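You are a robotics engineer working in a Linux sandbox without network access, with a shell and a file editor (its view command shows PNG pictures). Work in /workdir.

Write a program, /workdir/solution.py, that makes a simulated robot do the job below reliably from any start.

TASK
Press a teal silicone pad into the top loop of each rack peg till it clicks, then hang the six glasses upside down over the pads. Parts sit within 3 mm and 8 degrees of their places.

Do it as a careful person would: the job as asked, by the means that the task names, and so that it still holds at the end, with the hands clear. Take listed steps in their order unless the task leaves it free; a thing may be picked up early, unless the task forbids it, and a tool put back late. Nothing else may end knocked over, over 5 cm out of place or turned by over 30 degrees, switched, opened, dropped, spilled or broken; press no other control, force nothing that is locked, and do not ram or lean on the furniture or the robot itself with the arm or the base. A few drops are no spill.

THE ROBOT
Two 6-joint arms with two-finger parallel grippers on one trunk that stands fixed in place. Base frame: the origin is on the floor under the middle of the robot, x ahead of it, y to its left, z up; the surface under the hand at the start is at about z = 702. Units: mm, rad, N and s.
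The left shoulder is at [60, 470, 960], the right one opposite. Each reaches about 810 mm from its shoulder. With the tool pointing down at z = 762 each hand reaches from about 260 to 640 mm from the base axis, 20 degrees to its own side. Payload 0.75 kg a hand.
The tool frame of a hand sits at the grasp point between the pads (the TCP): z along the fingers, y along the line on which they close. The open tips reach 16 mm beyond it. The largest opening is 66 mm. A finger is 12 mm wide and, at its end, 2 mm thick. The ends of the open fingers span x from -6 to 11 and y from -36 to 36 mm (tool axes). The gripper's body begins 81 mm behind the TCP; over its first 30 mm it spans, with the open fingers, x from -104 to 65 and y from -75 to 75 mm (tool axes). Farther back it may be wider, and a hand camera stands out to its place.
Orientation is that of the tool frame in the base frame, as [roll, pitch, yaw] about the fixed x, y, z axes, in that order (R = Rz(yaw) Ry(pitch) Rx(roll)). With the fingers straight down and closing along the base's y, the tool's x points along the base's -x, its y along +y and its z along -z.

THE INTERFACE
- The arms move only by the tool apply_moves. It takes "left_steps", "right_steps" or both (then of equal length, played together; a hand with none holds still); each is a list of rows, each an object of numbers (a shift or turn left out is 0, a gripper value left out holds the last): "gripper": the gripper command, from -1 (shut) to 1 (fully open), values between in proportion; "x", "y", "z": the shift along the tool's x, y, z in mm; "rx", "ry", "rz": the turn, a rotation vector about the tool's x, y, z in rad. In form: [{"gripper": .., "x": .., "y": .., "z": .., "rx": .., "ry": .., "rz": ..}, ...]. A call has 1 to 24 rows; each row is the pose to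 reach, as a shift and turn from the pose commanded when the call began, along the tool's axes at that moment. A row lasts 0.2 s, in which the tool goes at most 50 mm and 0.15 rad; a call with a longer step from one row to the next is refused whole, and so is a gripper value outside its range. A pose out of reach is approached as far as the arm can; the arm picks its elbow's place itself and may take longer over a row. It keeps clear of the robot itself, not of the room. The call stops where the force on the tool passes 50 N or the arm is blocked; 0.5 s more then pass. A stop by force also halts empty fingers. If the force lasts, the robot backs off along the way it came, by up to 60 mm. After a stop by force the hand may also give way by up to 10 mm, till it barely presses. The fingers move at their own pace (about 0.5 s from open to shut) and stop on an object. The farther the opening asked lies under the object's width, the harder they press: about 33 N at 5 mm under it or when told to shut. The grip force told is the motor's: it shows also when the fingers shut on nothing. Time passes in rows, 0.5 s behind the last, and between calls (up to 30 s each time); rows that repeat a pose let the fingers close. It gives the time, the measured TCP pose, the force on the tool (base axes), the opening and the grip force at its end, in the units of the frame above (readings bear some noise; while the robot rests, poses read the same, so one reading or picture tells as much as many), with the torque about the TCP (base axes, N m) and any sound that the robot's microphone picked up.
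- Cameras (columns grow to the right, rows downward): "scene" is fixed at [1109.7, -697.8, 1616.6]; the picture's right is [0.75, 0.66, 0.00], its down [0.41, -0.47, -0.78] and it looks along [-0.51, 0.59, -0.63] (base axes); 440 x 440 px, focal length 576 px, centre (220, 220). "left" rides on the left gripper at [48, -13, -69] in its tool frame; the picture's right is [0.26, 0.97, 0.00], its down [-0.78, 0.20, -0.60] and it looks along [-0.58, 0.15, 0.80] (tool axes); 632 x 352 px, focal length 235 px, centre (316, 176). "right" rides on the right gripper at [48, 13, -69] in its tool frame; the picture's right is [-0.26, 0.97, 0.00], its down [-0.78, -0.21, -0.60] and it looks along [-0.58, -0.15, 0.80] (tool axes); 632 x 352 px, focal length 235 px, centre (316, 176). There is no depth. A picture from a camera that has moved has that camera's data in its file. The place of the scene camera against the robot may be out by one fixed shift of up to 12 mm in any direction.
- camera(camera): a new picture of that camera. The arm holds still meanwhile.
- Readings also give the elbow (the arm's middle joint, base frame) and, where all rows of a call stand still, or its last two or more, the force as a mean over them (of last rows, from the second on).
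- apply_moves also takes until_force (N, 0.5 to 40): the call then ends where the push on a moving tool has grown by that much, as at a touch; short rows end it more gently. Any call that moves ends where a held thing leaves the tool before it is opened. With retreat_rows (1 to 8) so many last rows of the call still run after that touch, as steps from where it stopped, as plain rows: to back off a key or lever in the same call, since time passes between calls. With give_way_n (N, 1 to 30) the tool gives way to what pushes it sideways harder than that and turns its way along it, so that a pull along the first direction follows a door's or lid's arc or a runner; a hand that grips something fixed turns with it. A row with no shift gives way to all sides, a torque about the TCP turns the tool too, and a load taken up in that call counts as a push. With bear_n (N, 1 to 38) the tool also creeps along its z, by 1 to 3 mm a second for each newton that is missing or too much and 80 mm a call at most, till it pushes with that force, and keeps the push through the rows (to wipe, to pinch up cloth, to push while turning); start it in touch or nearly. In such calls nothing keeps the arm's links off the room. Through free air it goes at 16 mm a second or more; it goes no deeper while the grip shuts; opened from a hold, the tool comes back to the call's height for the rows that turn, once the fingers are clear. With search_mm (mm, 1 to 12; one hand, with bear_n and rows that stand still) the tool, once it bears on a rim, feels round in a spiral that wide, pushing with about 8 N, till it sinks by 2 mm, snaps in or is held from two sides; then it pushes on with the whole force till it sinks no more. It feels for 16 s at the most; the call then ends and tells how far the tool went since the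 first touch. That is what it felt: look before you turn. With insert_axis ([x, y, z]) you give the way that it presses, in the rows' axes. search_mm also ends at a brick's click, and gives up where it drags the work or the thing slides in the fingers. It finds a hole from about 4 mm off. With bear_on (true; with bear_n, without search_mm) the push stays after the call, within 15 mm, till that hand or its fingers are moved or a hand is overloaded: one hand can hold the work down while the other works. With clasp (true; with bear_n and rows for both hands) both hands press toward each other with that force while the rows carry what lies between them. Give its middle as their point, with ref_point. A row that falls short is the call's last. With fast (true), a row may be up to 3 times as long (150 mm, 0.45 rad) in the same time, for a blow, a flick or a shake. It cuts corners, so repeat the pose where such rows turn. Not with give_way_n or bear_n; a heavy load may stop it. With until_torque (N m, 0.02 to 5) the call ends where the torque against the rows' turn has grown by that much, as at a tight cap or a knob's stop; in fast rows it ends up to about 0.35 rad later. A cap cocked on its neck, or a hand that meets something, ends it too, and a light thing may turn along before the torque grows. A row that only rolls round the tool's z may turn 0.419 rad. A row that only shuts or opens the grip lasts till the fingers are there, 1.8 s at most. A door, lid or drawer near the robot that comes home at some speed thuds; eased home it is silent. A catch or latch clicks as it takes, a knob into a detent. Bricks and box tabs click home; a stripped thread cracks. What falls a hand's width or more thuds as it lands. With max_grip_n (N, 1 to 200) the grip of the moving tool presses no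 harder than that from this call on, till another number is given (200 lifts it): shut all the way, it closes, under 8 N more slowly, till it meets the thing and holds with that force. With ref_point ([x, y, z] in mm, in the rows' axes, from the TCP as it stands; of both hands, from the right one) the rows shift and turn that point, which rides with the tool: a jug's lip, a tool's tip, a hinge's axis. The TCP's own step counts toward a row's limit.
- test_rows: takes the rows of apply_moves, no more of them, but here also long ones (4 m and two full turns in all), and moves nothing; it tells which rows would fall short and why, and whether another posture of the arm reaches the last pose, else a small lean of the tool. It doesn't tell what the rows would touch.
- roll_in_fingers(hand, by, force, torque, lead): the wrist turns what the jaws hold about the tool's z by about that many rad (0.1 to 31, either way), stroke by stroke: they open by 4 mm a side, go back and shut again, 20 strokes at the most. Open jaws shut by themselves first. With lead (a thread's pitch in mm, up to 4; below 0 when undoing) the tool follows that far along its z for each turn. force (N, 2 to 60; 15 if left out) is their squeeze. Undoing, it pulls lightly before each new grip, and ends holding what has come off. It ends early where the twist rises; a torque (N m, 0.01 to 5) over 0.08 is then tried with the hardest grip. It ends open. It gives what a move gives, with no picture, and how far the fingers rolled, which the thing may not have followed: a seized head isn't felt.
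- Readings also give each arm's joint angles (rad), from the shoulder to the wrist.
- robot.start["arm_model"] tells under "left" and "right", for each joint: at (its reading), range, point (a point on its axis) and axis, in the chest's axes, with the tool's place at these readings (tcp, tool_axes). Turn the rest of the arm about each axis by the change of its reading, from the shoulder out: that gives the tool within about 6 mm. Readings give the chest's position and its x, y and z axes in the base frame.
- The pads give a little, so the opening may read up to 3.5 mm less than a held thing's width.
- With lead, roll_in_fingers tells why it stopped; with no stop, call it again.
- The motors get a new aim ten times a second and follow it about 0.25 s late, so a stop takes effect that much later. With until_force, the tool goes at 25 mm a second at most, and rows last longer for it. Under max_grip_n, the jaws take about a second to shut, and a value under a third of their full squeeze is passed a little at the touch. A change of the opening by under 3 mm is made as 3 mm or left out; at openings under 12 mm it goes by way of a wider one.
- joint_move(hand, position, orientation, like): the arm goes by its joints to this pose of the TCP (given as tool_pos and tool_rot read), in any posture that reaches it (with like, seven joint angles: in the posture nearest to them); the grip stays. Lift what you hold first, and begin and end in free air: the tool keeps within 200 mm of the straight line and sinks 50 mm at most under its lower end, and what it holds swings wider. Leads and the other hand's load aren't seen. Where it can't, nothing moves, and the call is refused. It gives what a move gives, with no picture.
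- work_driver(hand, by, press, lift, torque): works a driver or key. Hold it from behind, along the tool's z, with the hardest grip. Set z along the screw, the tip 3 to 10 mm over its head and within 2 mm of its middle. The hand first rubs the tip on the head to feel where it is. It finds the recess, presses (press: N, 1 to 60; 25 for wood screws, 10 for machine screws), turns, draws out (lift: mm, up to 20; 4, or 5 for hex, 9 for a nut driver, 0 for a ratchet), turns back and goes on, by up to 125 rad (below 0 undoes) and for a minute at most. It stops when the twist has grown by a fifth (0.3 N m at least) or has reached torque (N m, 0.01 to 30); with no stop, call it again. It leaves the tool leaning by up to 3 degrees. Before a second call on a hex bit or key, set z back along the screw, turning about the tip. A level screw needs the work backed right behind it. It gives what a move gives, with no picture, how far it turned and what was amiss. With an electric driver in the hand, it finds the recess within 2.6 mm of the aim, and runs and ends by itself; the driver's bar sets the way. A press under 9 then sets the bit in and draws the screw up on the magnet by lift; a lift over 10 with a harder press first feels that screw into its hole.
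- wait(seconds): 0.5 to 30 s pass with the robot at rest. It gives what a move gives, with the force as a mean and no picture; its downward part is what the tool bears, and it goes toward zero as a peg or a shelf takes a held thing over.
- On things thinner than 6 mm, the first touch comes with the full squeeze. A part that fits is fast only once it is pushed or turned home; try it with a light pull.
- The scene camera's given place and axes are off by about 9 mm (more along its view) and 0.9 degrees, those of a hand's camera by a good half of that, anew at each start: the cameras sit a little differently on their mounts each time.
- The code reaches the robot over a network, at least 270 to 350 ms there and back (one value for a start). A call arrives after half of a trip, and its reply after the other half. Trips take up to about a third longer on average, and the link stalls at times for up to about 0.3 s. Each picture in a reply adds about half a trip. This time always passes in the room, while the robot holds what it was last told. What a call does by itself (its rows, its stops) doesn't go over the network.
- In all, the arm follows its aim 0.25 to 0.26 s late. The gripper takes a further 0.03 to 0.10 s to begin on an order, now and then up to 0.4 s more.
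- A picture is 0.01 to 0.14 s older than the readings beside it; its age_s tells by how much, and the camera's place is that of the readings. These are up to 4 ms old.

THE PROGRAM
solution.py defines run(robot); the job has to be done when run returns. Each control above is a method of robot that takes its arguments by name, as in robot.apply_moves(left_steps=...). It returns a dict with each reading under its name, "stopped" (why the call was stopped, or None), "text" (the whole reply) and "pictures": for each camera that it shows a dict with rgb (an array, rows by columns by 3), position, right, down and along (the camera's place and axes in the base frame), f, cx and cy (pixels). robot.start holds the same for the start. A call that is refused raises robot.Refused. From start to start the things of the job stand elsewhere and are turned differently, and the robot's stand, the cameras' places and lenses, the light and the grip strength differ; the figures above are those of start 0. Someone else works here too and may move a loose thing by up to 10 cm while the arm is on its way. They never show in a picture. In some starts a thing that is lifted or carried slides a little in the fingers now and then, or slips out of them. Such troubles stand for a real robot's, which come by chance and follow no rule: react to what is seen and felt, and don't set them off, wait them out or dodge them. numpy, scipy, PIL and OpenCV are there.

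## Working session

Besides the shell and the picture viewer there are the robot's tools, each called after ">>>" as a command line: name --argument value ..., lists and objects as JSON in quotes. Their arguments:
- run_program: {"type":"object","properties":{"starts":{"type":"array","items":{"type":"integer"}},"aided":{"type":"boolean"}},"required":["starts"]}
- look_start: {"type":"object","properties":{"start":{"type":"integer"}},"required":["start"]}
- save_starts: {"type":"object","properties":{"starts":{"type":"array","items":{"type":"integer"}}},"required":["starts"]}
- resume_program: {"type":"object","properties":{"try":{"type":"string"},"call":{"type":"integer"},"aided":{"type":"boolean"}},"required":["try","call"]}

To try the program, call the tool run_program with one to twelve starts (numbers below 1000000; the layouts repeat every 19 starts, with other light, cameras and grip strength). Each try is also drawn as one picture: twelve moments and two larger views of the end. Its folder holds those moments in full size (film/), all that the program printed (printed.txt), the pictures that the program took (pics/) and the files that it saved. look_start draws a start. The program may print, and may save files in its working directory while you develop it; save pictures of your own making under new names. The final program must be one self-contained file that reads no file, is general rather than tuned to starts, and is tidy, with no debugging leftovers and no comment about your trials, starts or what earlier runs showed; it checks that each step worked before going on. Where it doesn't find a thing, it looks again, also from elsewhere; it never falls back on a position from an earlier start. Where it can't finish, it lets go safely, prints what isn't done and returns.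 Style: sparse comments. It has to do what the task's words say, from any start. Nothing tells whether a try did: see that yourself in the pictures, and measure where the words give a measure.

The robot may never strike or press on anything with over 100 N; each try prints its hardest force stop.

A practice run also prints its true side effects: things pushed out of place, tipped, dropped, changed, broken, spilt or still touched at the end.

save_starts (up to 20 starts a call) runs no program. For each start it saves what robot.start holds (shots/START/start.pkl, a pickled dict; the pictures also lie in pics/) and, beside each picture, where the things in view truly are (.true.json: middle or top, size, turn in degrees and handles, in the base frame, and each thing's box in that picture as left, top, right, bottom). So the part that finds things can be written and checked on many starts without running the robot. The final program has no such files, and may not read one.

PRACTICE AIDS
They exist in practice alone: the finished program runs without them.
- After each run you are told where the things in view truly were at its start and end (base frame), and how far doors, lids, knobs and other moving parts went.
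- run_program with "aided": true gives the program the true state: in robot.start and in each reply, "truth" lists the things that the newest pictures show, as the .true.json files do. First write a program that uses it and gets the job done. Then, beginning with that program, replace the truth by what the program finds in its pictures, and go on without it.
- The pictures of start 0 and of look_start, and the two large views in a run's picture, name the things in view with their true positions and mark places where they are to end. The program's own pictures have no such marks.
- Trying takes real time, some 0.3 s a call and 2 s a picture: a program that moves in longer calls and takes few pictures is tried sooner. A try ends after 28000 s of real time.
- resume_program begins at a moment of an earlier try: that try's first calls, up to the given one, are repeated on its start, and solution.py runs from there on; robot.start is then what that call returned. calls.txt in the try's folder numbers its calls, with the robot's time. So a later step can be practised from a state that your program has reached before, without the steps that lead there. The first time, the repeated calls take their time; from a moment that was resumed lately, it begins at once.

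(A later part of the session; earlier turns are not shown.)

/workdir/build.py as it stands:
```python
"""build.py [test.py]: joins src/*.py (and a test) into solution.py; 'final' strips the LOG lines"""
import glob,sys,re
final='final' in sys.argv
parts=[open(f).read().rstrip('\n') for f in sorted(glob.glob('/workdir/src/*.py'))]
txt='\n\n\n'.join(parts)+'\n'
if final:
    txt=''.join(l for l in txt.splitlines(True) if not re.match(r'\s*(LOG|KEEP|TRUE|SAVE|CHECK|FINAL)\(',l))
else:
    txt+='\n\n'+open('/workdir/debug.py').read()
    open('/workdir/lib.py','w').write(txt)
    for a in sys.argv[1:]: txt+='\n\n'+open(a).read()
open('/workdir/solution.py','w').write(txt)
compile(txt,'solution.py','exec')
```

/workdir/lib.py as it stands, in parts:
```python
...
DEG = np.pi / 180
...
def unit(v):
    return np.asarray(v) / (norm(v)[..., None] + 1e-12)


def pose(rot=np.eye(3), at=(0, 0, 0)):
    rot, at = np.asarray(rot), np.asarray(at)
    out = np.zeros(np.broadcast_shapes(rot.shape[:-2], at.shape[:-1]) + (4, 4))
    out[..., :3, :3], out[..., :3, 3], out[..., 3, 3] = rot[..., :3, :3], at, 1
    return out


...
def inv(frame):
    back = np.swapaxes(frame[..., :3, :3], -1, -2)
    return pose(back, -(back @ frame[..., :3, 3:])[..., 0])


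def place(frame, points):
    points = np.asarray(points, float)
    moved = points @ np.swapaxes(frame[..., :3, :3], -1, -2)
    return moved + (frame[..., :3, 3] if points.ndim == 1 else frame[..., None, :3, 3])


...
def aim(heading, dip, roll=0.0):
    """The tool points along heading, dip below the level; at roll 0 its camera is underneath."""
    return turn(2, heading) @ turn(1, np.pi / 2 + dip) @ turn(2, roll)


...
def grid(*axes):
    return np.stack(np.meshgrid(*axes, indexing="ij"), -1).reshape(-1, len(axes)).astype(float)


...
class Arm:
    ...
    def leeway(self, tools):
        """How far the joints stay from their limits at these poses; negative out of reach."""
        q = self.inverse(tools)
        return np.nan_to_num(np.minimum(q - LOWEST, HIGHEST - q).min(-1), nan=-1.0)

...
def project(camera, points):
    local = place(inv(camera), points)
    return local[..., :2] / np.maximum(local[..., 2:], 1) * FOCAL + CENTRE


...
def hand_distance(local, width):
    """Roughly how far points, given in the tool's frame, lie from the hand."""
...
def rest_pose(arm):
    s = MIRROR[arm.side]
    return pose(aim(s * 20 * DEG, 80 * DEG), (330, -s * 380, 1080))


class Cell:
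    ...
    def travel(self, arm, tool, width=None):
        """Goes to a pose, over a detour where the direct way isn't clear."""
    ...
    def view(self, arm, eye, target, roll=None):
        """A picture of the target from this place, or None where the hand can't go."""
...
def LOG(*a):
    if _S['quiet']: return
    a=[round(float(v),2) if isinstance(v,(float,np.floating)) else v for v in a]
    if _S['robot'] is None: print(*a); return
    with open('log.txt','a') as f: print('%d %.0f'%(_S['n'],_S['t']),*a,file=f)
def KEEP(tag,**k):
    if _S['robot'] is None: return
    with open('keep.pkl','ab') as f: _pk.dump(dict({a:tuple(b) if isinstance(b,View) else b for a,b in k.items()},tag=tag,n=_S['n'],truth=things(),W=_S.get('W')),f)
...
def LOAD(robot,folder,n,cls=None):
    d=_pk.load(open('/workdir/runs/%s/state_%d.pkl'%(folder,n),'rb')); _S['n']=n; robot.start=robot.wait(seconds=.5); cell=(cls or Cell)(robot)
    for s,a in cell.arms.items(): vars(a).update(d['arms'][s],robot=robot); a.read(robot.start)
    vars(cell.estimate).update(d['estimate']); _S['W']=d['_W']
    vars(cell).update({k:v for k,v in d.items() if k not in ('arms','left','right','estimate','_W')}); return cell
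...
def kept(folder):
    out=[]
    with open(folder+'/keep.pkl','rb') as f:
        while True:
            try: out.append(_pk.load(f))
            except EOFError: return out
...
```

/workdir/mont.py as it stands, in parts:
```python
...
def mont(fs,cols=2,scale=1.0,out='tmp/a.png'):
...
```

```bash
cd /workdir && cat src/j_slide.py src/k_glasses.py src/z_run.py; cat L F
```

```text
# ---- Sliding the rack by the right end of its handle

BAR = np.array([0, -90.0, 198])
BASE = grid([-78, 78], [-122, 0, 122], [0])
TRAIL = 220.0


def dragged(rack, *legs):
    """Poses that the rack passes while its handle is led along straight legs; it trails as a cart does."""
    bar, heading, poses = place(rack, BAR), heading_of(rack[:3, 1]), []
    for stop, count in legs:
        share, back = np.linspace(0, 1, count)[bool(poses):, None], heading_of(bar - stop)
        headings = back + 2 * np.arctan(np.tan((heading - back) / 2) * np.exp(-share * norm(stop - bar) / TRAIL))
        poses.append(pose(turn(2, headings - np.pi / 2), bar + share[..., None] * (stop - bar)) @ shift(-BAR))
        bar, heading = stop, headings[-1]
    return np.swapaxes(np.concatenate(poses), 0, 1)


def plan_slide(cell):
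    """A way that brings all pegs within the right arm's reach, over the part of the table next to the robot."""
    rack, shoulder = cell.rack, SHOULDER["right"]
    inward, onward, reach, bearing = grid([0, 20, 50, 100], [25, 50], [325, 345, 365], np.arange(30, 61, 3) * DEG).T
    via = place(rack, BAR - np.outer(inward, X) - np.outer(onward, Y))
    goal = np.c_[shoulder[0] + reach * np.cos(bearing), shoulder[1] + reach * np.sin(bearing), via[:, 2]]
    ways = dragged(rack, (via, 4), (goal, 13))
    base = place(ways, BASE).reshape(len(ways), -1, 3)
    before = place(inv(rack), base)
    wrists = place(ways[:, -1], LOOPS * [2.1, 1.3, 1]) - shoulder
    cost = norm(wrists[..., :2]).max(1) + 0.1 * (inward + onward) + 3 * np.maximum(255 - base[..., 0].min(1), 0)
    cost += 3 * np.maximum(np.minimum(before[..., 0] + 100, -180 - before[..., 1]), 0).max(1)
    for spot in cell.glasses:
        cost += 25 * in_the_way(np.swapaxes(ways, 0, 1), spot, 60)
    return ways[np.argmin(cost)]


def apart(racks, rack):
    return norm(place(racks, BASE) - place(rack, BASE)).max(-1)


def choose_hold(cell, ahead):
    """A hold on the handle, and how many of the poses ahead the arm can follow with it."""
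    arm = cell.right
    roll, lean, flip = grid(np.arange(-40, 21, 10), np.arange(-10, 51, 10), [90, -90]).T * DEG
    holds = shift(cell.size * BAR) @ turn(1, roll) @ turn(0, np.pi + lean) @ turn(2, flip) @ shift(-Z)
    tools, points = cell.rack @ holds, cell.obstacles(arm)
    runs = np.cumprod(arm.leeway(ahead[:, None] @ holds) > 0.1, 0).sum(0)
    points = points[norm(points - place(cell.rack, cell.size * BAR)) > 36]
    room = np.minimum(cell.room(arm, tools, 30, points=points), cell.room(arm, tools @ shift(-45 * Z), 30))
    best = cell.choose(arm, tools, np.where(runs > 0, room, -np.inf), 15 * np.abs(roll) + 8 * lean - 10 * runs)
    if best is None:
        raise Failed("the rack's handle is out of reach")
    LOG('  hold', roll[best] / DEG, lean[best] / DEG, flip[best] / DEG, room[best], runs[best])
    return holds[best], runs[best]


def slide(cell, way):
    """Leads the rack along the way, taking a new hold where the arm's reach or a slip calls for it."""
    arm = cell.right
    for near_enough in (20, 22, 25, 30, 35):
        cell.seek_rack()
        LOG('slide: off', apart(way[-1], cell.rack), cell.rack[:2, 3], heading_of(cell.rack[:3, 0]) / DEG)
        TRUE('tray', cell.rack[:3, 3] + 8 * Z)
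        if apart(way[-1], cell.rack) < near_enough:
            return True
        ahead = way[min(np.argmin(apart(way, cell.rack)) + 1, len(way) - 1):]
        hold, count = choose_hold(cell, ahead)
        cell.travel(arm, cell.rack @ hold @ shift(-45 * Z), width=30)
        cell.sight_rack(arm, arm.look())
        arm.line(cell.rack @ hold, speed=60)
        arm.settle(cell.rack @ hold, 1.5)
        try:
            if 2 < arm.grip(0) < 12:
                arm.drag(ahead[:count] @ hold)
        finally:
            cell.estimate.put(arm.tool @ inv(hold))
            cell.estimate.loosen(10)
            arm.relax()
            arm.grip(30)
            arm.line(arm.tool @ shift(-45 * Z), speed=60)
    raise Failed("the rack doesn't slide to its place")


def bring_rack(cell, failures):
    return slide(cell, cell.way)


def return_rack(cell, failures):
    return cell.way is None or slide(cell, cell.way[::-1])


def clear_way(cell, failures):
    """Sets aside one thing that lies in the rack's way. Tells whether the way is clear."""
    for look_again in (True, False):
        cell.way = plan_slide(cell)
        pads = [i for i, spot in enumerate(cell.pads) if not pad_can_stay(cell.way, spot)]
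        glasses = [i for i, spot in enumerate(cell.glasses) if in_the_way(cell.way, spot, 60)]
        LOG('in the way', pads, glasses)
        pads.sort(key=lambda i: norm(cell.pads[i] - SHOULDER["right"]))
        jobs = [(take_glass, i) for i in glasses] + [(take_pad, i) for i in pads]
        if jobs:
            take, index = jobs[failures % len(jobs)]
            set_aside(cell, take(cell, index))
            return False
        if look_again:
            cell.survey()
    return True
# ---- Handling glasses. They are wider than the fingertips open, so the left hand takes them by the wall, and the
# right hand by the foot, slantwise and deep between its fingers, where these stand farther apart.

PINCH_HEIGHT = 94.0
FOOT_HOLD = shift([-19.4, 0, -32]) @ turn(1, -25 * DEG) @ shift(-11 * Z)


def rim_grips(cell, spot):
    """Tool poses that pinch an upright glass's wall, and how far each of them leans along it, camera up."""
    spin, lean, flip = grid(SPINS[::2], np.array([0, 18, 30, 40, 50, 60]) * DEG, [np.pi / 2, -np.pi / 2]).T
    wall = shift(spot) @ turn(2, spin) @ shift(cell.size * np.array([39.6, 0, PINCH_HEIGHT])) @ turn(1, np.pi + 0.07)
    inset = np.c_[np.full(len(lean), -1.5), 0 * lean, 6 * np.sin(lean) - 4]
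    return wall @ turn(2, flip) @ turn(1, lean) @ shift(inset), lean


def take_glass(cell, index):
    """Lifts a glass by its wall. Returns the arm that holds it."""
    arm, spot = cell.left, cell.glasses.pop(index)
    for _ in range(3):
        tools, lean = rim_grips(cell, spot)
        grip = cell.choose_low(arm, tools, 30, 50 * lean)
        if grip is None:
            raise Failed("a glass stands where the hand can't get at it")
        cell.travel(arm, shift(60 * Z) @ grip, width=OPEN)
        view = arm.look()
        found = spot_glasses([view], spot - 90, spot + 90, cell.table, cell.size, 0.75, 0)
        LOG('glass', spot, [(f[0] - spot, round(float(f[1]), 2)) for f in found[:2]], 'lean', angle_between(grip[:3, 2], -Z) / DEG)
        KEEP('over', view=view, guess=shift(spot))
        found = [other for other, score, _ in found if score > 0.27 and nearest(other, cell.glasses) > 50]
        if found and norm(found[0] - spot) < 12:
            break
        spot = found[0] if found else spot
    else:
        raise Failed("a glass isn't where it was seen")
    grip, spot = shift(found[0] - spot) @ grip, found[0]
    TRUE('embossed', spot + 52 * Z)
    arm.line(shift(35 * Z) @ grip, width=30)
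    arm.line(shift(1.5 * Z) @ grip, speed=50)
    arm.settle(grip, (2.5, 1.2, 2))
    arm.glass = inv(arm.tool) @ shift(spot)
    arm.glass[1, 3] = place(inv(grip), spot)[1]
    arm.grip(0)
    arm.rise(60)
    LOG('  pinch', arm.width)
    if arm.width < 1.2:
        raise Failed("a glass wasn't gripped")
    return arm


def plan_handover(cell, held):
    """Where the left hand offers the glass, lying level under its fingers, and how the right hand comes at it."""
    pinch = heading_of(inv(held)[:3, 3])
    x, y, up, heading, rise = grid([300, 350, 400], [-60, 0, 60], [390, 430], [70, 90, 110], [0, 15, 30]).T
    offers = pose(aim(heading * DEG, -rise * DEG, np.pi - pinch), np.c_[x, y, cell.table + up])
    takes = offers[:, None] @ turn(2, SPINS[::3]) @ inv(FOOT_HOLD)
    ease = np.minimum(cell.right.leeway(takes), cell.right.leeway(takes @ FOOT_HOLD @ shift(-80 * Z) @ inv(FOOT_HOLD)))
    for back in (0, 60):
        ease = np.minimum(ease, cell.left.leeway(offers @ shift(back * Z) @ inv(held))[:, None])
    twisted = np.nan_to_num(np.abs(cell.right.inverse(takes)[..., [3, 5]]).sum(-1))
    i, j = np.unravel_index(np.argmax(np.minimum(ease, 0.4) - 0.03 * twisted + 0.001 * rise[:, None]), ease.shape)
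    LOG('handover', x[i], y[i], up[i], heading[i], rise[i], ease[i, j], cell.left.inverse(offers[i] @ inv(held)), cell.right.inverse(takes[i, j]))
    return offers[i], SPINS[::3][j]


def find_foot(cell, glass):
    """Comes at an offered glass along its axis, looking as it goes. Returns the glass's pose."""
    arm, views = cell.right, []
    for back in (100, 70, 35):
        arm.line(glass @ shift(-back * Z) @ inv(FOOT_HOLD), speed=60)
        views.append(arm.look())
        KEEP('offer', view=views[-1], guess=glass, size=cell.size)
        for share in (back / 90, 0.35):
            spread = share * np.array([0.06, 0.06, 0.001, 3, 3, 3])
            glass, quality = fit_glass(views, glass, spread, cell.size, pivot=PINCH_HEIGHT)
        LOG('  foot', back, untwist(inv(arm.tool @ FOOT_HOLD @ shift(back * Z)) @ glass) * [57, 57, 57, 1, 1, 1], quality)
        if quality < 0.36:
            arm.line(glass @ shift(-100 * Z) @ inv(FOOT_HOLD), speed=60)
            raise Failed("an offered glass isn't made out")
    return glass


def grip_foot(cell, glass):
    """Tells whether the right hand has got hold of the glass."""
    arm = cell.right
    for back in (16, 0):
        tool = glass @ shift(-back * Z) @ inv(FOOT_HOLD)
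        arm.line(tool, speed=30)
        arm.settle(tool, (1.6, 1, 1.6 + back / 8), FOOT_HOLD)
    LOG('  at', untwist(inv(arm.tool @ FOOT_HOLD) @ glass) * [57, 57, 57, 1, 1, 1])
    if 55 < arm.grip(0) < OPEN - 0.8:
        arm.glass = FOOT_HOLD
        return True
    LOG('  width', arm.width)
    arm.release(OPEN)
    arm.line(glass @ shift(-75 * Z) @ inv(FOOT_HOLD), speed=40)
    return False


def hand_over(cell):
    left, right = cell.left, cell.right
    offer, spin = plan_handover(cell, left.glass)
    cell.travel(left, offer @ inv(left.glass))
    LOG('  offered', left.width)
    glass, cell.at_work = left.tool @ left.glass @ turn(2, spin), None
    cell.travel(right, glass @ shift(-100 * Z) @ inv(FOOT_HOLD), width=OPEN)
    if not grip_foot(cell, find_foot(cell, glass)):
        raise Failed("the right hand doesn't get hold of a glass")
    left.release(24)
    left.line(shift(60 * glass[:3, 2]) @ left.tool, speed=70)
    cell.at_work = left.side


def check_glass(cell, view):
    arm = cell.right
    seen, quality = fit_glass([view], arm.tool @ arm.glass, (0.015, 0.04, 0.001, 2, 0.3, 1), cell.size)
    LOG('  held', untwist(inv(arm.tool @ FOOT_HOLD) @ seen) * [57, 57, 57, 1, 1, 1], quality, arm.width)
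    KEEP('ingrip', view=view, guess=arm.tool @ arm.glass, size=cell.size, spread=(0.015, 0.04, 0.001, 2, 0.3, 1))
    if arm.width < 50:
        raise Failed("a glass has left the right hand")
    arm.glass = inv(arm.tool) @ seen
    return seen


def go_over_peg(cell, peg, hold, height):
    """Brings the right hand over a peg. Returns how the glass will hang, in the rack's frame."""
    arm = cell.right
    places = cell.hanging(peg) @ turn(2, SPINS)
    tools, points = cell.rack @ places @ inv(hold), cell.obstacles(arm, but=peg)
    room = np.min([cell.room(arm, shift(up * Z) @ tools, points=points) for up in (0, 40, 120)], 0)
    best = cell.choose(arm, tools, room, -2 * np.clip(room, 0, 10), least=0)
    if best is None:
        raise Failed("a peg is out of reach")
    LOG('hang', peg, SPINS[best] / DEG, room[best], arm.leeway(tools[best]))
    cell.travel(arm, shift(height * Z) @ tools[best], width=OPEN if arm.glass is None else None)
    return places[best]


def let_go_at(cell, glass):
    arm = cell.right
    arm.rise(3, speed=20)
    arm.settle(shift(1.8 * Z) @ glass @ inv(arm.glass), (0.6, 0.6, 1), arm.glass)
    LOG('  drop', (arm.tool @ arm.glass - glass)[:3, 3])
    arm.release(OPEN)
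    arm.rise(35, speed=40)


def centre_glass(cell, peg, glass, limits):
    """From just above a hung glass, takes it up again and again till it is no farther off its pad than the limit."""
    arm = cell.right
    for limit in limits + (np.inf,):
        view = arm.look()
        KEEP('hung', view=view, guess=glass, size=cell.size, spread=(0.02, 0.02, 0.001, 2, 2, 2))
        seen, quality = fit_glass([view], glass, (0.02, 0.02, 0.001, 3, 3, 2), cell.size)
        off = pad_under(view, seen, cell.size) if quality > 0.3 else None
        LOG('  hung', seen[:3, 3] - glass[:3, 3], seen[:2, 2] / DEG, quality, 'off', None if off is None else off @ seen[:3, :2])
        CHECK(peg, seen, off)
        cell.hung[peg] = np.inf if off is None else norm(off)
        if off is None or norm(off) < limit or not grip_foot(cell, seen):
            break
        check_glass(cell, arm.look())
        glass = pose(glass, seen[:3, 3] + off)
        let_go_at(cell, glass)
    arm.rise(45)


def hang_glass(cell, peg):
    """Hangs the glass in the right hand over a pad."""
    arm = cell.right
    hanging = go_over_peg(cell, peg, arm.glass, 120)
    view = arm.look()
    check_glass(cell, view)
    rack = cell.sight_rack(arm, view)
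    goal = (cell.rack if rack is None else rack) @ hanging
    arm.lower(goal @ inv(arm.glass))
    LOG('  down', (arm.tool @ arm.glass)[:3, 3] - goal[:3, 3], (arm.forward(arm.goal) @ arm.glass)[2, 3] - goal[2, 3], arm.force)
    view = arm.look()
    glass = check_glass(cell, view)
    off = pad_under(view, glass, cell.size)
    LOG('  off', off)
    arm.relax()
    if off is None:
        arm.rise(120)
        raise Failed("no pad shows under a glass")
    goal = pose(goal, glass[:3, 3] + off)
    cell.hung[peg] = np.inf
    let_go_at(cell, goal)
    centre_glass(cell, peg, goal, (1.4, 1.5, 1.7, 1.9, 2.1))


def hang_next_glass(cell, failures):
    free = [peg for peg in (1, 4, 0, 2, 3, 5) if peg not in cell.hung]
    if free and cell.right.glass is None:
        if not cell.glasses:
            raise Failed("a glass wasn't found")
        arm = take_glass(cell, np.argsort(nearest(cell.glasses, SHOULDER["left"]))[failures % len(cell.glasses)])
        if angle_between(arm.tool[:3, 2], -Z) > 24 * DEG:
            return set_aside(cell, arm)
        hand_over(cell)
    if free:
        hang_glass(cell, free[0])
    return not free


def recheck_glasses(cell, failures):
    for peg in sorted(cell.hung):
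        hanging = go_over_peg(cell, peg, FOOT_HOLD, 80)
        cell.right.line(shift(35 * Z) @ cell.rack @ hanging @ inv(FOOT_HOLD), speed=60)
        centre_glass(cell, peg, cell.rack @ hanging, (2.0, 2.0, 2.2, 2.5))
    return True
# ---- The job

def empty_hands(cell, keep_glass=False):
    for arm in cell.arms.values():
        if arm.width < 1.2:
            arm.pad = arm.glass = None
        if arm.pad is not None or arm.glass is not None and not (keep_glass and arm is cell.right):
            set_aside(cell, arm)


def persist(cell, step):
    """Repeats a step till it reports the end. After a failure the table is looked over anew."""
    failures = 0
    for _ in range(40):
        SAVE(cell, step.__name__)
        try:
            if step(cell, failures):
                return
            failures = 0
        except Failed as reason:
            LOG('FAILED', reason)
            failures += 1
            if failures > 6:
                raise
            near = cell.arms[cell.at_work or "right"].tool[:3, 3]
            empty_hands(cell, keep_glass=True)
            cell.survey(near=near)
    raise Failed("the work doesn't come to an end")


def fill_rack(cell):
    views = cell.calibrate()
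    LOG(gauge(cell))
    cell.survey(views)
    for step in (clear_way, bring_rack, fit_next_pad, hang_next_glass, recheck_glasses):
        persist(cell, step)


def park(cell):
    for arm in cell.arms.values():
        cell.travel(arm, rest_pose(arm))


def run(robot):
    cell = Cell(robot)
    for stage in (fill_rack, empty_hands, lambda cell: persist(cell, return_rack), park):
        try:
            stage(cell)
        except (Failed, robot.Refused) as reason:
            print("Gave up a step:", reason)
    LOG('END', np.array(list(cell.hung.values())))
    FINAL()
    missing = {"pads aren't in": 6 - len(cell.padded), "glasses aren't hung": 6 - len(cell.hung),
               "glasses may hang off the middle of their pads": sum(off > 3 for off in cell.hung.values())}
    for what, count in missing.items():
        if count:
            print(f"Not done: {count} {what}")
    if cell.way is not None and apart(cell.way[0], cell.rack) > 40:
        print("Not done: the rack isn't back in its place")
#!/bin/bash
# L [run-prefix] : log without sightings
d=$(ls -d /workdir/runs/${1}* | tail -1); echo $d; grep -v ' sight \|SAVED' $d/log.txt | sed 's/  */ /g; s/\[ /[/g; s/array//g' | cut -c1-170; tail -3 $d/printed.txt
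#!/bin/bash
# F run : failures and ends of each start
for d in /workdir/runs/${1}*; do echo "== $(basename $d)"; grep 'FAILED\|END\| ! \|slide: off' $d/log.txt | grep -v 'None snap' | sed 's/  */ /g; s/\[ /[/g; s/(the readings.*//; s/hand out of reach, approached as far as the arm can/OOR/' | cut -c1-140; done
```

```bash
cd /workdir && ./F 050; ./L 050_start13 | awk '$1>=575 && $1<=830' | cut -c1-210
```

```text
== 050_start13
199 467 slide: off 435.77 [538.31 107.08] 11.02
218 516 slide: off 7.64 [371.52 -221.4 ] -18.42
624 1418 ! stopped in row 12 (right hand): the force on the tool passed its limit at 50 N 
624 1418 FAILED the right arm was stopped in row 12 (right hand): the force on the tool passed its limit at 50 N 
667 1512 ! stopped in row 8 (right hand): the force on the tool passed its limit at 50 N 
667 1512 FAILED the right arm was stopped in row 8 (right hand): the force on the tool passed its limit at 50 N 
677 1534 ! stopped in row 5 (right hand): the force on the tool passed its limit at 50 N 
677 1534 FAILED the right arm was stopped in row 5 (right hand): the force on the tool passed its limit at 50 N 
720 1627 ! stopped in row 5 (right hand): the force on the tool passed its limit at 50 N 
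720 1627 FAILED the right arm was stopped in row 5 (right hand): the force on the tool passed its limit at 50 N 
741 1671 FAILED no pad shows under a glass
795 1786 FAILED no pad shows under a glass
816 1829 FAILED no pad shows under a glass
824 1852 slide: off 326.91 [442.11 -160.62] -9.34
839 1893 slide: off 8.91 [529.55 107.84] 10.8
843 1902 END [0.2 1.02 0.55 0.25 0.57]
== 050_start4
150 334 slide: off 385.21 [593.91 -25.6 ] 15.72
168 377 slide: off 12.28 [390.38 -157.34] -43.96
683 1447 slide: off 378.84 [394.1 -157.11] -43.12
694 1475 ! stopped in row 4 (right hand): the force on the tool passed its limit at 50 N 
694 1475 END [0.95 0.44 0.94 1.47 0.29 1.03]
== 050_start9
130 295 slide: off 276.58 [560.89 -151.95] -6.81
145 329 slide: off 1.17 [398.54 -231.14] -47.34
279 606 FAILED a pad doesn't sit right between the fingers
297 639 FAILED the right arm finds no clear way
657 1458 slide: off 268.52 [403.14 -226.21] -46.82
672 1493 slide: off 9.11 [564.85 -152.33] -8.49
676 1501 END [1.38 0.84 0.57 0.49 0.48 1.12]
577 1309 drop [-0.41 -0.11 2.05]
580 1313 hung [-1.73 0.08 0.62] [0.03 0.01] 0.53 off [1.82 0.35]
580 1313 TRUEOFF 3 [1.96 1.08] err [-0.14 -0.73] tilt 180 rack [(376.0, -216.0, -108.0)]
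583 1320 at [-0.03 0.07 -0.62 -1.45 -0.19 0.18]
585 1322 held [0.08 -0.99 0. -0.21 0.45 0.5 ] 0.58 61.3
589 1329 drop [0.55 -0.15 1. ]
592 1334 hung [-0.76 -0.14 0.09] [0.1 -0.04] 0.52 off [0.57 -0.03]
592 1334 TRUEOFF 3 [1. 0.04] err [-0.43 -0.07] tilt 180 rack [(376.0, -216.0, -108.0)]
593 1337 detour 0.04
598 1352 glass [685.5 250. 707.74] [(([1.5 , 0. , 0.34]), 0.59), (([-60. , 67.5 , 0.34]), 0.16)] lean 18.43
598 1352 true embossed [683.0, 254.0, 757.0] est-true [2.01 -1.3 1.34] tilt 0 yaw -83.0
604 1364 pinch 3.9
604 1364 handover 350.0 60.0 430.0 90.0 30.0 0.42 [0.48 0.18 1.12 1.04 1.64 0.48] [0.9 0.76 1.16 2.42 1.5 -0.08]
606 1374 offered 3.9
610 1382 foot 100 [-1.72 1.07 -0.3 2.14 -0.17 -3.25] 0.59
612 1385 foot 70 [0.02 0.18 -0.13 -2.57 -1.92 -0.15] 0.62
614 1388 foot 35 [0.17 0.15 0.36 -0.25 -0.24 0.58] 0.61
616 1394 at [0.19 0.03 0.11 -0.46 0.65 0.73]
619 1401 hang 5 30.0 4.84 0.69
620 1404 detour 0.07
623 1415 held [0.01 -1. -0.01 0.71 0.18 0.77] 0.55 61.6
624 1418 ! stopped in row 12 (right hand): the force on the tool passed its limit at 50 N (the readings are from after the stop); the commanded pose is now the measured o
624 1418 FAILED the right arm was stopped in row 12 (right hand): the force on the tool passed its limit at 50 N (the readings are from after the stop); the commanded pos
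624 1418 detour 0.0
632 1433 detour 0.02
661 1493 survey 18 pads [[354.0, -86.0]] glasses []
661 1493 hang 5 30.0 5.33 0.7
662 1498 detour 0.02
665 1506 held [0.71 -0.52 -0.02 -0.15 0.16 0.55] 0.06 66.1
667 1512 ! stopped in row 8 (right hand): the force on the tool passed its limit at 50 N (the readings are from after the stop); the commanded pose is now the measured on
667 1512 FAILED the right arm was stopped in row 8 (right hand): the force on the tool passed its limit at 50 N (the readings are from after the stop); the commanded pose
667 1512 detour 0.04
673 1523 survey 3 pads [] glasses [[570.0, -89.0]]
673 1523 hang 5 30.0 5.15 0.7
673 1523 detour 0.09
675 1528 held [1.02 -0.41 -0.02 -0.61 0.14 1.06] 0.06 66.1
677 1534 ! stopped in row 5 (right hand): the force on the tool passed its limit at 50 N (the readings are from after the stop); the commanded pose is now the measured on
677 1534 FAILED the right arm was stopped in row 5 (right hand): the force on the tool passed its limit at 50 N (the readings are from after the stop); the commanded pose
677 1534 detour 0.0
685 1548 detour 0.02
714 1609 survey 18 pads [[463.0, 12.0], [603.0, -206.0], [335.0, 122.0], [365.0, -264.0], [321.0, -357.0]] glasses []
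714 1609 hang 5 30.0 5.33 0.71
715 1614 detour 0.02
718 1621 held [1.82 1.67 0.01 -3.87 0.28 1.24] 0.06 66.1
720 1627 ! stopped in row 5 (right hand): the force on the tool passed its limit at 50 N (the readings are from after the stop); the commanded pose is now the measured on
720 1627 FAILED the right arm was stopped in row 5 (right hand): the force on the tool passed its limit at 50 N (the readings are from after the stop); the commanded pose
720 1627 detour 0.02
726 1638 survey 3 pads [[636.0, -176.0]] glasses [[362.0, -14.0]]
726 1638 hang 5 30.0 4.15 0.7
726 1638 detour 0.12
728 1643 held [1.56 -1.71 -0.03 -2.65 0.25 1.84] 0.12 66.1
738 1665 down [1.05 -0.34 -15.84] -17.0 [0.4 -1.2 8.3]
739 1665 held [1.55 -3.92 -0.04 1.13 0.45 4.42] 0.08 65.5
739 1665 under 0.0
739 1665 off None
741 1671 FAILED no pad shows under a glass
741 1671 detour 0.01
747 1681 detour 0.01
749 1685 detour 0.04
778 1746 survey 18 pads [[664.0, 2.0], [357.0, 164.0], [556.0, 126.0], [467.0, -353.0], [457.0, -313.0]] glasses []
778 1746 hang 5 30.0 5.34 0.76
779 1751 detour 0.02
782 1758 held [2.79 -9. -0.05 2.25 0.42 5.96] 0.11 66.1
792 1780 down [0.45 0.58 -17.2 ] -17.0 [1.6 0.5 3.4]
793 1780 held [3.71 -4.69 0.21 -1.44 0.32 5.17] 0.04 65.8
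793 1780 under 0.0
793 1780 off None
795 1786 FAILED no pad shows under a glass
795 1786 detour 0.01
799 1792 detour 0.02
801 1796 survey 3 pads [[631.0, -143.0]] glasses [[370.0, -0.0]]
801 1796 hang 5 25.0 4.23 0.76
801 1796 detour 0.11
803 1802 held [4.54 -8.24 0.12 0.84 0.38 5.99] 0.15 66.1
813 1823 down [0.45 0.14 -16.84] -17.0 [0.4 -0.2 5.8]
814 1823 held [6.2 -4.14 0.39 -0.09 0.22 8.05] 0.06 65.5
814 1823 under 0.0
814 1823 off None
816 1829 FAILED no pad shows under a glass
816 1829 aside [269. -436. 708.08]
816 1829 detour 0.34
822 1848 detour 0.06
824 1852 by pads [0. 0. 7.94 43.24 76.09 0. ] [0.73]
824 1852 true glass rack [441.0, -158.0, 818.0] est-true [-0.83 0.04 2.85] tilt 0 yaw -99.0
824 1852 slide: off 326.91 [442.11 -160.62] -9.34
824 1852 true tray [440.0, -160.0, 713.0] est-true [0.17 2.04 1.35] tilt 0 yaw -100.0
824 1852 hold -40.0 0.0 90.0 15.07 12
830 1868 lag [2.48 -4.54 -1.3 ] lead [-2.48 4.54] 1 5.0 [-4.3 -9.5 0.2]
```

```bash
cd /workdir && ls runs/050_start13 | head -40 | tr '\n' ' '; ls runs/050_start13/pics | wc -l; ls runs/050_start13/pics | tail -150 | head -20 | tr '\n' ' '; sed -n 620,628p runs/050_start13/calls.txt | cut -c1-400; grep -n '^62[0-9] ' runs/050_start13/log.txt | cut -c1-400; ls runs/050_start13/film
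```

```text
calls.txt film film.png keep.pkl log.txt pics printed.txt solution.py state_111.pkl state_125.pkl state_139.pkl state_156.pkl state_171.pkl state_196.pkl state_218.pkl state_240.pkl state_268.pkl state_292.pkl state_314.pkl state_337.pkl state_357.pkl state_399.pkl state_453.pkl state_499.pkl state_542.pkl state_593.pkl state_661.pkl state_673.pkl state_714.pkl state_726.pkl state_778.pkl state_801.pkl state_822.pkl state_85.pkl state_98.pkl 408
687_right.json 687_right.png 689_right.json 689_right.png 691_right.json 691_right.png 693_right.json 693_right.png 695_right.json 695_right.png 697_right.json 697_right.png 699_right.json 699_right.png 701_right.json 701_right.png 703_right.json 703_right.png 706_left.json 706_left.png 620 1404.3 s apply_moves
621 1409.7 s apply_moves
622 1414.6 s apply_moves
623 1414.9 s camera
624 1418.5 s apply_moves
625 1421.4 s apply_moves
626 1421.8 s camera
627 1425.3 s apply_moves
628 1425.7 s camera
312:620 1404    detour 0.07
313:623 1415   held [ 0.01 -1.   -0.01  0.71  0.18  0.77] 0.55 61.6
314:623 1415 sight right 33 [-0.19 -0.82 -1.07] [ 6.03 -4.65 -0.18] 16.95
315:624 1418   ! stopped in row 12 (right hand): the force on the tool passed its limit at 50 N (the readings are from after the stop); the commanded pose is now the measured one None
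316:624 1418 FAILED the right arm was stopped in row 12 (right hand): the force on the tool passed its limit at 50 N (the readings are from after the stop); the commanded pose is now the measured one
317:624 1418    detour 0.0
00_0s.png
01_53s.png
02_115s.png
03_188s.png
04_296s.png
05_459s.png
06_635s.png
07_825s.png
08_1026s.png
09_1265s.png
10_1559s.png
11_1902s.png
```

```bash
cd /workdir && cat mont.py; ls runs/050_start13/pics | grep png | awk -F_ '$1>=585 && $1<=680' | tr '\n' ' '
```

```text
import sys
from PIL import Image, ImageDraw
def mont(fs,cols=2,scale=1.0,out='tmp/a.png'):
    ims=[Image.open(f).convert('RGB') if isinstance(f,str) else Image.fromarray(f) for f in fs]
    w=int(max(i.width for i in ims)*scale);h=int(max(i.height for i in ims)*scale)
    W=Image.new('RGB',(w*cols,h*((len(ims)+cols-1)//cols)))
    for k,i in enumerate(ims):
        i=i.resize((int(i.width*scale),int(i.height*scale)),Image.LANCZOS)
        if isinstance(fs[k],str): ImageDraw.Draw(i).text((3,3),fs[k].split('/')[-1],fill=(255,255,0))
        W.paste(i,(w*(k%cols),h*(k//cols)))
    W.save(out)
if __name__=='__main__': mont(sys.argv[3:],int(sys.argv[1]),float(sys.argv[2]))
585_right.png 590_right.png 599_right.png 603_left.png 612_right.png 614_right.png 617_right.png 626_right.png 630_right.png 639_right.png 644_right.png 652_right.png 658_left.png 670_right.png 672_right.png 674_right.png 
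```

```bash
cd /workdir && cat > t/kv.py <<'E'
import sys; sys.path.insert(0,'/workdir')
from lib import *
from mont import mont
d=sys.argv[1]; ns=[int(a) for a in sys.argv[2:]]
K=kept('/workdir/runs/'+d); ims=[];seen=set()
for k in K:
    if k['n'] in ns and k['n'] not in seen:
        seen.add(k['n']); rgb=k['rgb'] if 'rgb' in k else k['view'][0]
        im=(255*(rgb/255.)**.75).astype(np.uint8); cv2.putText(im,str(k['n']),(5,20),0,.6,(255,255,0)); ims.append(im)
mont(ims,2,1.3)
E
python t/kv.py 050_start13 623 665 675 718; python - <<'E'
import sys; sys.path.insert(0,'/workdir')
from lib import *
K=kept('/workdir/runs/050_start13')
for k in K:
    if k['n'] in (623,665) and k['tag']=='ingrip':
        print(k['n'])
        for t in k['truth']: print('  ',t['name'],t.get('centre'),t.get('tilt'),t.get('yaw'),t.get('size'))
E
cat runs/050_start13/pics/626_right.json | head -c 600; ls runs/050_start13/pics | grep true | head
```

```text
623
   embossed glass [433.0, -245.0, 838.0] 180 -104.0 [81.0, 81.0, 102.0]
   embossed glass [342.0, -117.0, 838.0] 180 126.0 [81.0, 81.0, 102.0]
   embossed glass [313.0, -204.0, 838.0] 180 81.0 [81.0, 81.0, 102.0]
   embossed glass [462.0, -157.0, 838.0] 180 -81.0 [81.0, 81.0, 102.0]
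   embossed glass [404.0, -331.0, 838.0] 180 128.0 [81.0, 81.0, 102.0]
   embossed glass [283.0, -291.0, 958.0] 179 93.0 [81.0, 81.0, 102.0]
   silicone pad [432.0, -245.0, 872.0] 0 134.0 [33.0, 33.0, 16.0]
   silicone pad [285.0, -292.0, 872.0] 0 -33.0 [33.0, 33.0, 16.0]
   silicone pad [404.0, -331.0, 872.0] 0 35.0 [33.0, 33.0, 16.0]
   silicone pad [314.0, -205.0, 872.0] 0 -79.0 [33.0, 33.0, 16.0]
   silicone pad [462.0, -156.0, 872.0] 0 27.0 [33.0, 33.0, 16.0]
   silicone pad [343.0, -117.0, 872.0] 0 -167.0 [33.0, 33.0, 16.0]
   glass rack [376.0, -216.0, 818.0] 0 -108.0 [257.0, 168.0, 224.0]
   drip tray [376.0, -218.0, 713.0] 0 -108.0 [241.0, 175.0, 15.0]
   tea box flap [569.0, -284.0, 774.0] None None None
   crisp box [537.0, -438.0, 729.0] 0 -100.0 [286.0, 78.0, 46.0]
665
   embossed glass [455.0, -228.0, 838.0] 180 -100.0 [81.0, 81.0, 102.0]
   embossed glass [357.0, -106.0, 838.0] 180 129.0 [81.0, 81.0, 102.0]
   embossed glass [333.0, -194.0, 838.0] 180 85.0 [81.0, 81.0, 102.0]
   embossed glass [478.0, -139.0, 838.0] 180 -78.0 [81.0, 81.0, 102.0]
   embossed glass [431.0, -316.0, 838.0] 180 131.0 [81.0, 81.0, 102.0]
   embossed glass [306.0, -283.0, 838.0] 180 94.0 [81.0, 81.0, 102.0]
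   silicone pad [454.0, -228.0, 872.0] 0 138.0 [33.0, 33.0, 16.0]
   silicone pad [309.0, -283.0, 872.0] 0 -30.0 [33.0, 33.0, 16.0]
   silicone pad [430.0, -316.0, 872.0] 0 38.0 [33.0, 33.0, 16.0]
   silicone pad [333.0, -195.0, 872.0] 0 -76.0 [33.0, 33.0, 16.0]
   silicone pad [478.0, -138.0, 872.0] 0 30.0 [33.0, 33.0, 16.0]
   silicone pad [358.0, -105.0, 872.0] 0 -164.0 [33.0, 33.0, 16.0]
   glass rack [396.0, -203.0, 818.0] 0 -105.0 [257.0, 168.0, 224.0]
   drip tray [395.0, -205.0, 713.0] 0 -105.0 [241.0, 175.0, 15.0]
   tea box flap [569.0, -284.0, 774.0] None None None
   crisp box [537.0, -438.0, 729.0] 0 -100.0 [286.0, 78.0, 46.0]
{"position": [384.5, -135.8, 1060.7], "right": [-0.2795, -0.9457, -0.1658], "down": [-0.9423, 0.237, 0.2367], "along": [-0.1846, 0.2225, -0.9573], "f": 235.2, "cx": 316.0, "cy": 176.0, "age_s": 0.028}
```

View /workdir/tmp/a.png

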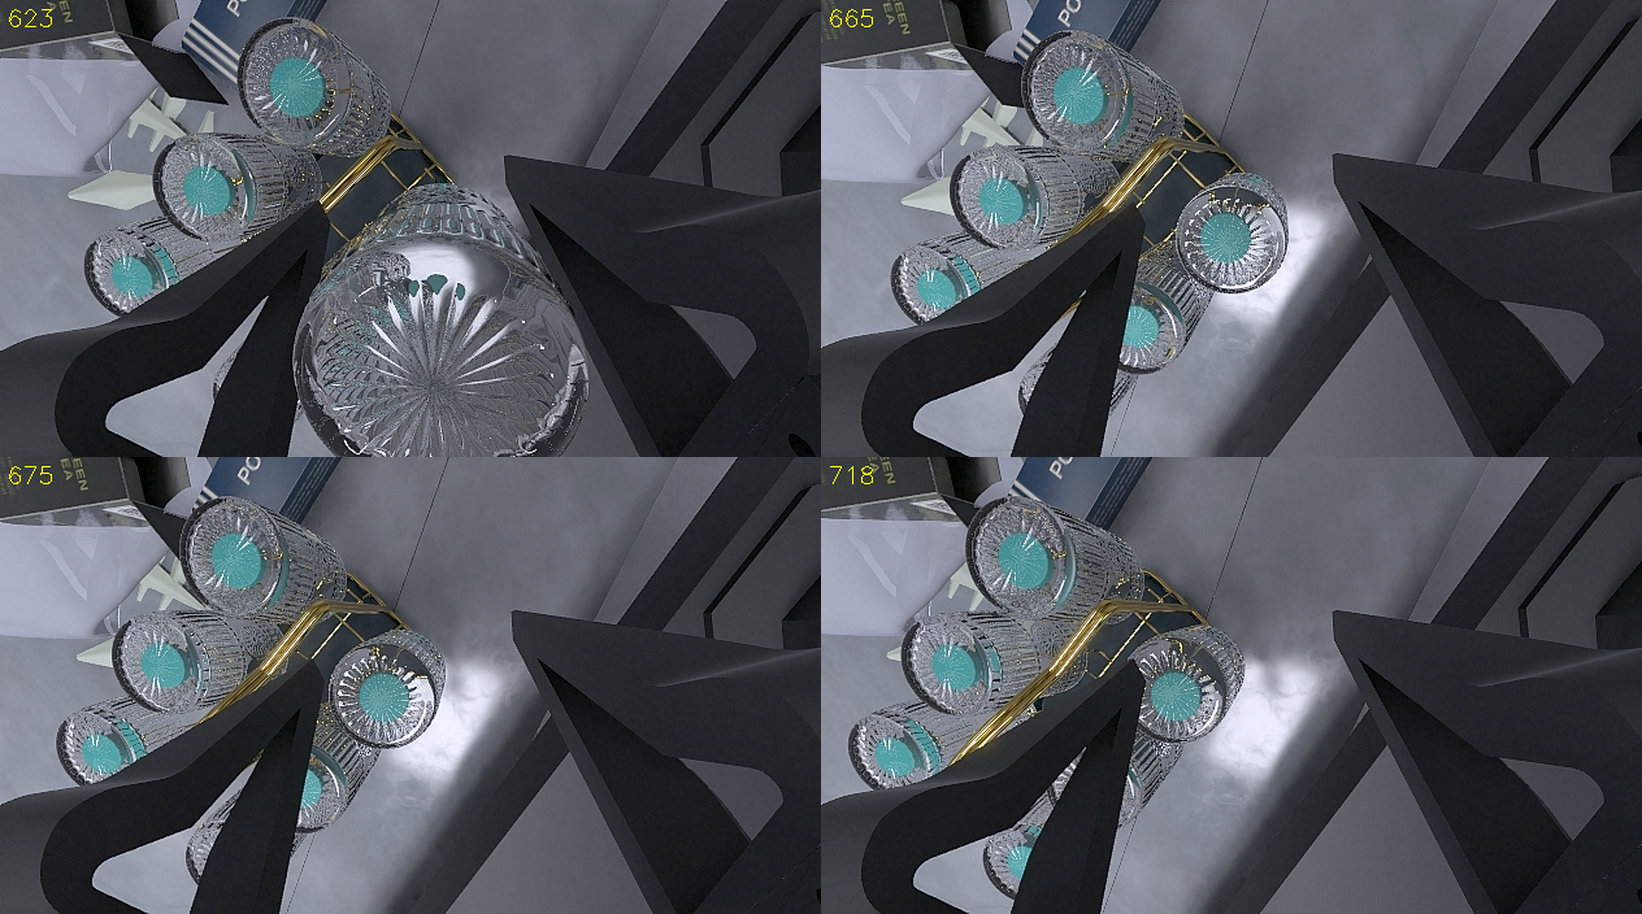

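```bash
cd /workdir && cat t/e9.py; grep ' hang ' runs/048*/log.txt runs/050*/log.txt | sed 's/runs.//; s/.log.txt//' | awk '{print $1,$4,$5,$6,$7}' | tr '\n' ';'
cat > t/e20.py <<'E'
def _run(robot):
    cell=LOAD(robot,'050_start13',85)
    L,R=cell.left,cell.right
    tool=pose(aim(60*DEG,10*DEG,0),(400,-20,1130))
    c=[pose(aim(h*DEG,d*DEG,r*DEG),(380,-40,1150)) for h in (40,60,80) for d in (0,20,40) for r in (0,90,180,-90)]
    tool=c[int(np.argmax(R.leeway(np.array(c))))]
    cell.travel(R,tool,width=62); cell.at_work=None
    LOG(tool)
    mid=place(tool,(-15,0,-60)); n=0
    for d in [(1,0,.3),(-1,0,.3),(0,1,.2),(0,-1,.2),(0,0,1),(.7,0,.7),(-.7,0,.7),(0,.7,.7),(0,-.7,.7),(-.5,.5,.7),(-.5,-.5,.7)]:
        try:
            v=cell.view(L,mid+tool[:3,:3]@unit(np.array(d,float))*230,mid)
        except Failed as e: LOG(e); continue
        LOG(d,v is not None)
        if v: KEEP('hand',view=v,tool=R.tool,width=R.width)
    cell.travel(L,rest_pose(L))
E
python build.py t/e20.py
```

```text
def run(robot):
    robot=Spy(robot); c=LOAD(robot,'045_start0',516)
    persist(c,hang_next_glass); SAVE(c); slide(c,c.way[::-1]); c.travel(c.right,rest_pose(c.right))
048_start1:420 1 -180.0 19.18 0.67;048_start1:480 4 0.0 18.75 0.75;048_start1:524 0 -160.0 6.2 0.42;048_start1:583 2 150.0 6.47 0.85;048_start1:642 3 -20.0 6.2 0.51;048_start1:728 5 20.0 6.21 0.93;048_start1:747 0 -160.0 6.22 0.42;048_start1:753 1 -170.0 1.81 0.69;048_start1:758 2 150.0 6.51 0.85;048_start1:763 3 -20.0 6.21 0.51;048_start1:769 4 -15.0 1.82 0.78;048_start1:820 5 20.0 6.22 0.93;048_start2:436 1 -180.0 19.17 0.68;048_start2:570 4 0.0 18.75 0.55;048_start2:699 0 -160.0 6.21 0.51;048_start2:742 2 150.0 6.5 0.81;048_start2:782 3 -20.0 6.21 0.53;048_start2:840 5 20.0 6.21 0.59;048_start2:857 0 -160.0 6.21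 0.51;048_start2:863 1 -165.0 1.79 0.73;048_start2:868 2 150.0 6.5 0.82;048_start2:873 3 -20.0 6.21 0.52;048_start2:879 4 -15.0 1.8 0.42;048_start2:884 5 20.0 6.21 0.59;048_start3:390 1 -180.0 19.16 0.68;048_start3:439 4 0.0 18.74 0.71;048_start3:484 0 -160.0 6.23 0.44;048_start3:538 2 150.0 6.57 0.86;048_start3:640 3 -20.0 6.23 0.47;048_start3:718 5 20.0 6.23 0.91;048_start3:736 0 -160.0 6.23 0.44;048_start3:742 1 -170.0 1.83 0.71;048_start3:747 2 150.0 6.52 0.86;048_start3:752 3 -20.0 6.22 0.47;048_start3:758 4 -10.0 1.85 0.73;048_start3:763 5 20.0 6.22 0.91;050_start13:380 1 -180.0 19.0 0.68;050_start13:421 4 0.0 18.73 0.58;050_start13:476 0 -160.0 5.96 0.51;050_start13:522 2 150.0 5.42 0.81;050_start13:563 3 -20.0 5.98 0.55;050_start13:619 5 30.0 4.84 0.69;050_start13:661 5 30.0 5.33 0.7;050_start13:673 5 30.0 5.15 0.7;050_start13:714 5 30.0 5.33 0.71;050_start13:726 5 30.0 4.15 0.7;050_start13:778 5 30.0 5.34 0.76;050_start13:801 5 25.0 4.23 0.76;050_start4:343 1 -180.0 18.91 0.66;050_start4:393 4 0.0 18.53 0.7;050_start4:437 0 -160.0 6.56 0.41;050_start4:504 2 150.0 6.73 0.84;050_start4:559 3 -20.0 6.56 0.46;050_start4:627 5 30.0 6.13 0.88;050_start4:655 0 -160.0 6.56 0.41;050_start4:660 1 -160.0 2.26 0.71;050_start4:664 2 150.0 6.73 0.84;050_start4:668 3 -20.0 6.56 0.46;050_start4:673 4 -20.0 2.26 0.75;050_start4:677 5 30.0 6.13 0.88;050_start9:365 1 -180.0 18.92 0.77;050_start9:403 4 0.0 18.54 0.85;050_start9:452 0 -160.0 6.54 0.55;050_start9:494 2 150.0 6.67 0.9;050_start9:549 3 -20.0 6.54 0.63;050_start9:607 5 30.0 6.08 0.98;050_start9:629 0 -160.0 6.54 0.55;050_start9:634 1 -160.0 2.19 0.82;050_start9:638 2 150.0 6.67 0.9;050_start9:642 3 -20.0 6.54 0.63;050_start9:647 4 -20.0 2.19 0.73;050_start9:651 5 30.0 6.08 0.98;
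```

>>> resume_program --try "050_start13" --call 85 --aided true

```text
start 13: the program ran to its end; ended at 284 s after 31 calls; force stops 0; side effects: none; picture: runs/051_start13/film.png
truly, at the start (base frame, mm): embossed glass middle [332.0, 488.0, 757.0], turned -32.0 degrees; embossed glass middle [673.0, 448.0, 757.0], turned -94.0 degrees; embossed glass middle [351.0, 362.0, 757.0], turned -69.0 degrees; embossed glass middle [348.0, 231.0, 757.0], turned -150.0 degrees; embossed glass middle [572.0, 375.0, 757.0], turned 95.0 degrees; embossed glass middle [683.0, 254.0, 757.0], turned -83.0 degrees; silicone pad middle [514.0, -230.0, 714.0], turned 104.0 degrees; silicone pad middle [573.0, -60.0, 714.0], turned -149.0 degrees; silicone pad middle [375.0, -251.0, 714.0], turned 134.0 degrees; silicone pad middle [396.0, 32.0, 714.0], turned 84.0 degrees; silicone pad middle [432.0, -67.0, 714.0], turned 12.0 degrees; silicone pad middle [516.0, -118.0, 714.0], turned 171.0 degrees; glass rack middle [536.0, 110.0, 818.0], turned -79.0 degrees; drip tray middle [536.0, 110.0, 713.0], turned -79.0 degrees; folded paper middle [574.0, -187.0, 711.0], its own corners [[564.0, -125.0, 719.0], [577.0, -251.0, 706.0], [584.0, -250.0, 706.0], [570.0, -124.0, 719.0]], 100% lying open; tea box flap middle [572.0, -287.0, 784.0], turned to 143.0 degrees (shut 0.0, open 160.0)
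truly, at the end (base frame, mm): embossed glass middle [332.0, 488.0, 757.0], turned -32.0 degrees; embossed glass middle [673.0, 448.0, 757.0], turned -94.0 degrees; embossed glass middle [351.0, 362.0, 757.0], turned -69.0 degrees; embossed glass middle [348.0, 231.0, 757.0], turned -150.0 degrees; embossed glass middle [572.0, 375.0, 757.0], turned 95.0 degrees; embossed glass middle [683.0, 254.0, 757.0], turned -83.0 degrees; silicone pad middle [514.0, -230.0, 714.0], turned 104.0 degrees; silicone pad middle [573.0, -60.0, 714.0], turned -149.0 degrees; silicone pad middle [375.0, -251.0, 714.0], turned 134.0 degrees; silicone pad middle [396.0, 32.0, 714.0], turned 84.0 degrees; silicone pad middle [432.0, -67.0, 714.0], turned 12.0 degrees; silicone pad middle [516.0, -118.0, 714.0], turned 171.0 degrees; glass rack middle [536.0, 110.0, 818.0], turned -79.0 degrees
truly, parts that move: tea box flap turns from 0 (shut) to 160 (open) degrees: 143 at the start, 143 to 143 on the way, 143 at the end
```

```bash
cd /workdir && cat > t/hv.py <<'E'
import sys; sys.path.insert(0,'/workdir')
from lib import *
from mont import mont
K=[k for k in kept('/workdir/runs/051_start13') if k['tag']=='hand']; ims=[]
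print(len(K))
P=grid(np.arange(-115,70,2.),np.arange(-85,86,2.),np.arange(-232,20,2.))
sel=[int(a) for a in sys.argv[1:]] or range(len(K))
for i in sel:
    k=K[i]; rgb,cam,_=k['view']; Q=P[hand_distance(P,k['width'])<0.5]
    uv=project(cam,place(k['tool'],Q)); s=2
    im=cv2.resize((255*(rgb/255.)**.6).astype(np.uint8),None,fx=s,fy=s,interpolation=cv2.INTER_CUBIC)
    m=np.zeros(im.shape[:2],np.uint8)
    for u in (uv+.5)*s: cv2.circle(m,(int(u[0]),int(u[1])),1,1,-1)
    m=cv2.morphologyEx(m,cv2.MORPH_CLOSE,np.ones((7,7),np.uint8))
    cv2.drawContours(im,cv2.findContours(m,cv2.RETR_LIST,cv2.CHAIN_APPROX_NONE)[0],-1,(255,0,0),1)
    c=((project(cam,place(k['tool'],(-15,0,-60)))+.5)*s).astype(int)
    im=cv2.copyMakeBorder(im,300,300,300,300,0)[c[1]+300-220:c[1]+300+280,c[0]+300-330:c[0]+300+330]
    cv2.putText(im:=np.ascontiguousarray(im),'%d %s'%(i,place(inv(k['tool']),cam[:3,3]).round()),(5,490),0,.6,(255,255,0)); ims.append(im)
mont(ims,3 if len(ims)>4 else 2,1 if len(ims)>4 else 1.3)
E
python t/hv.py
```

```text
8
```

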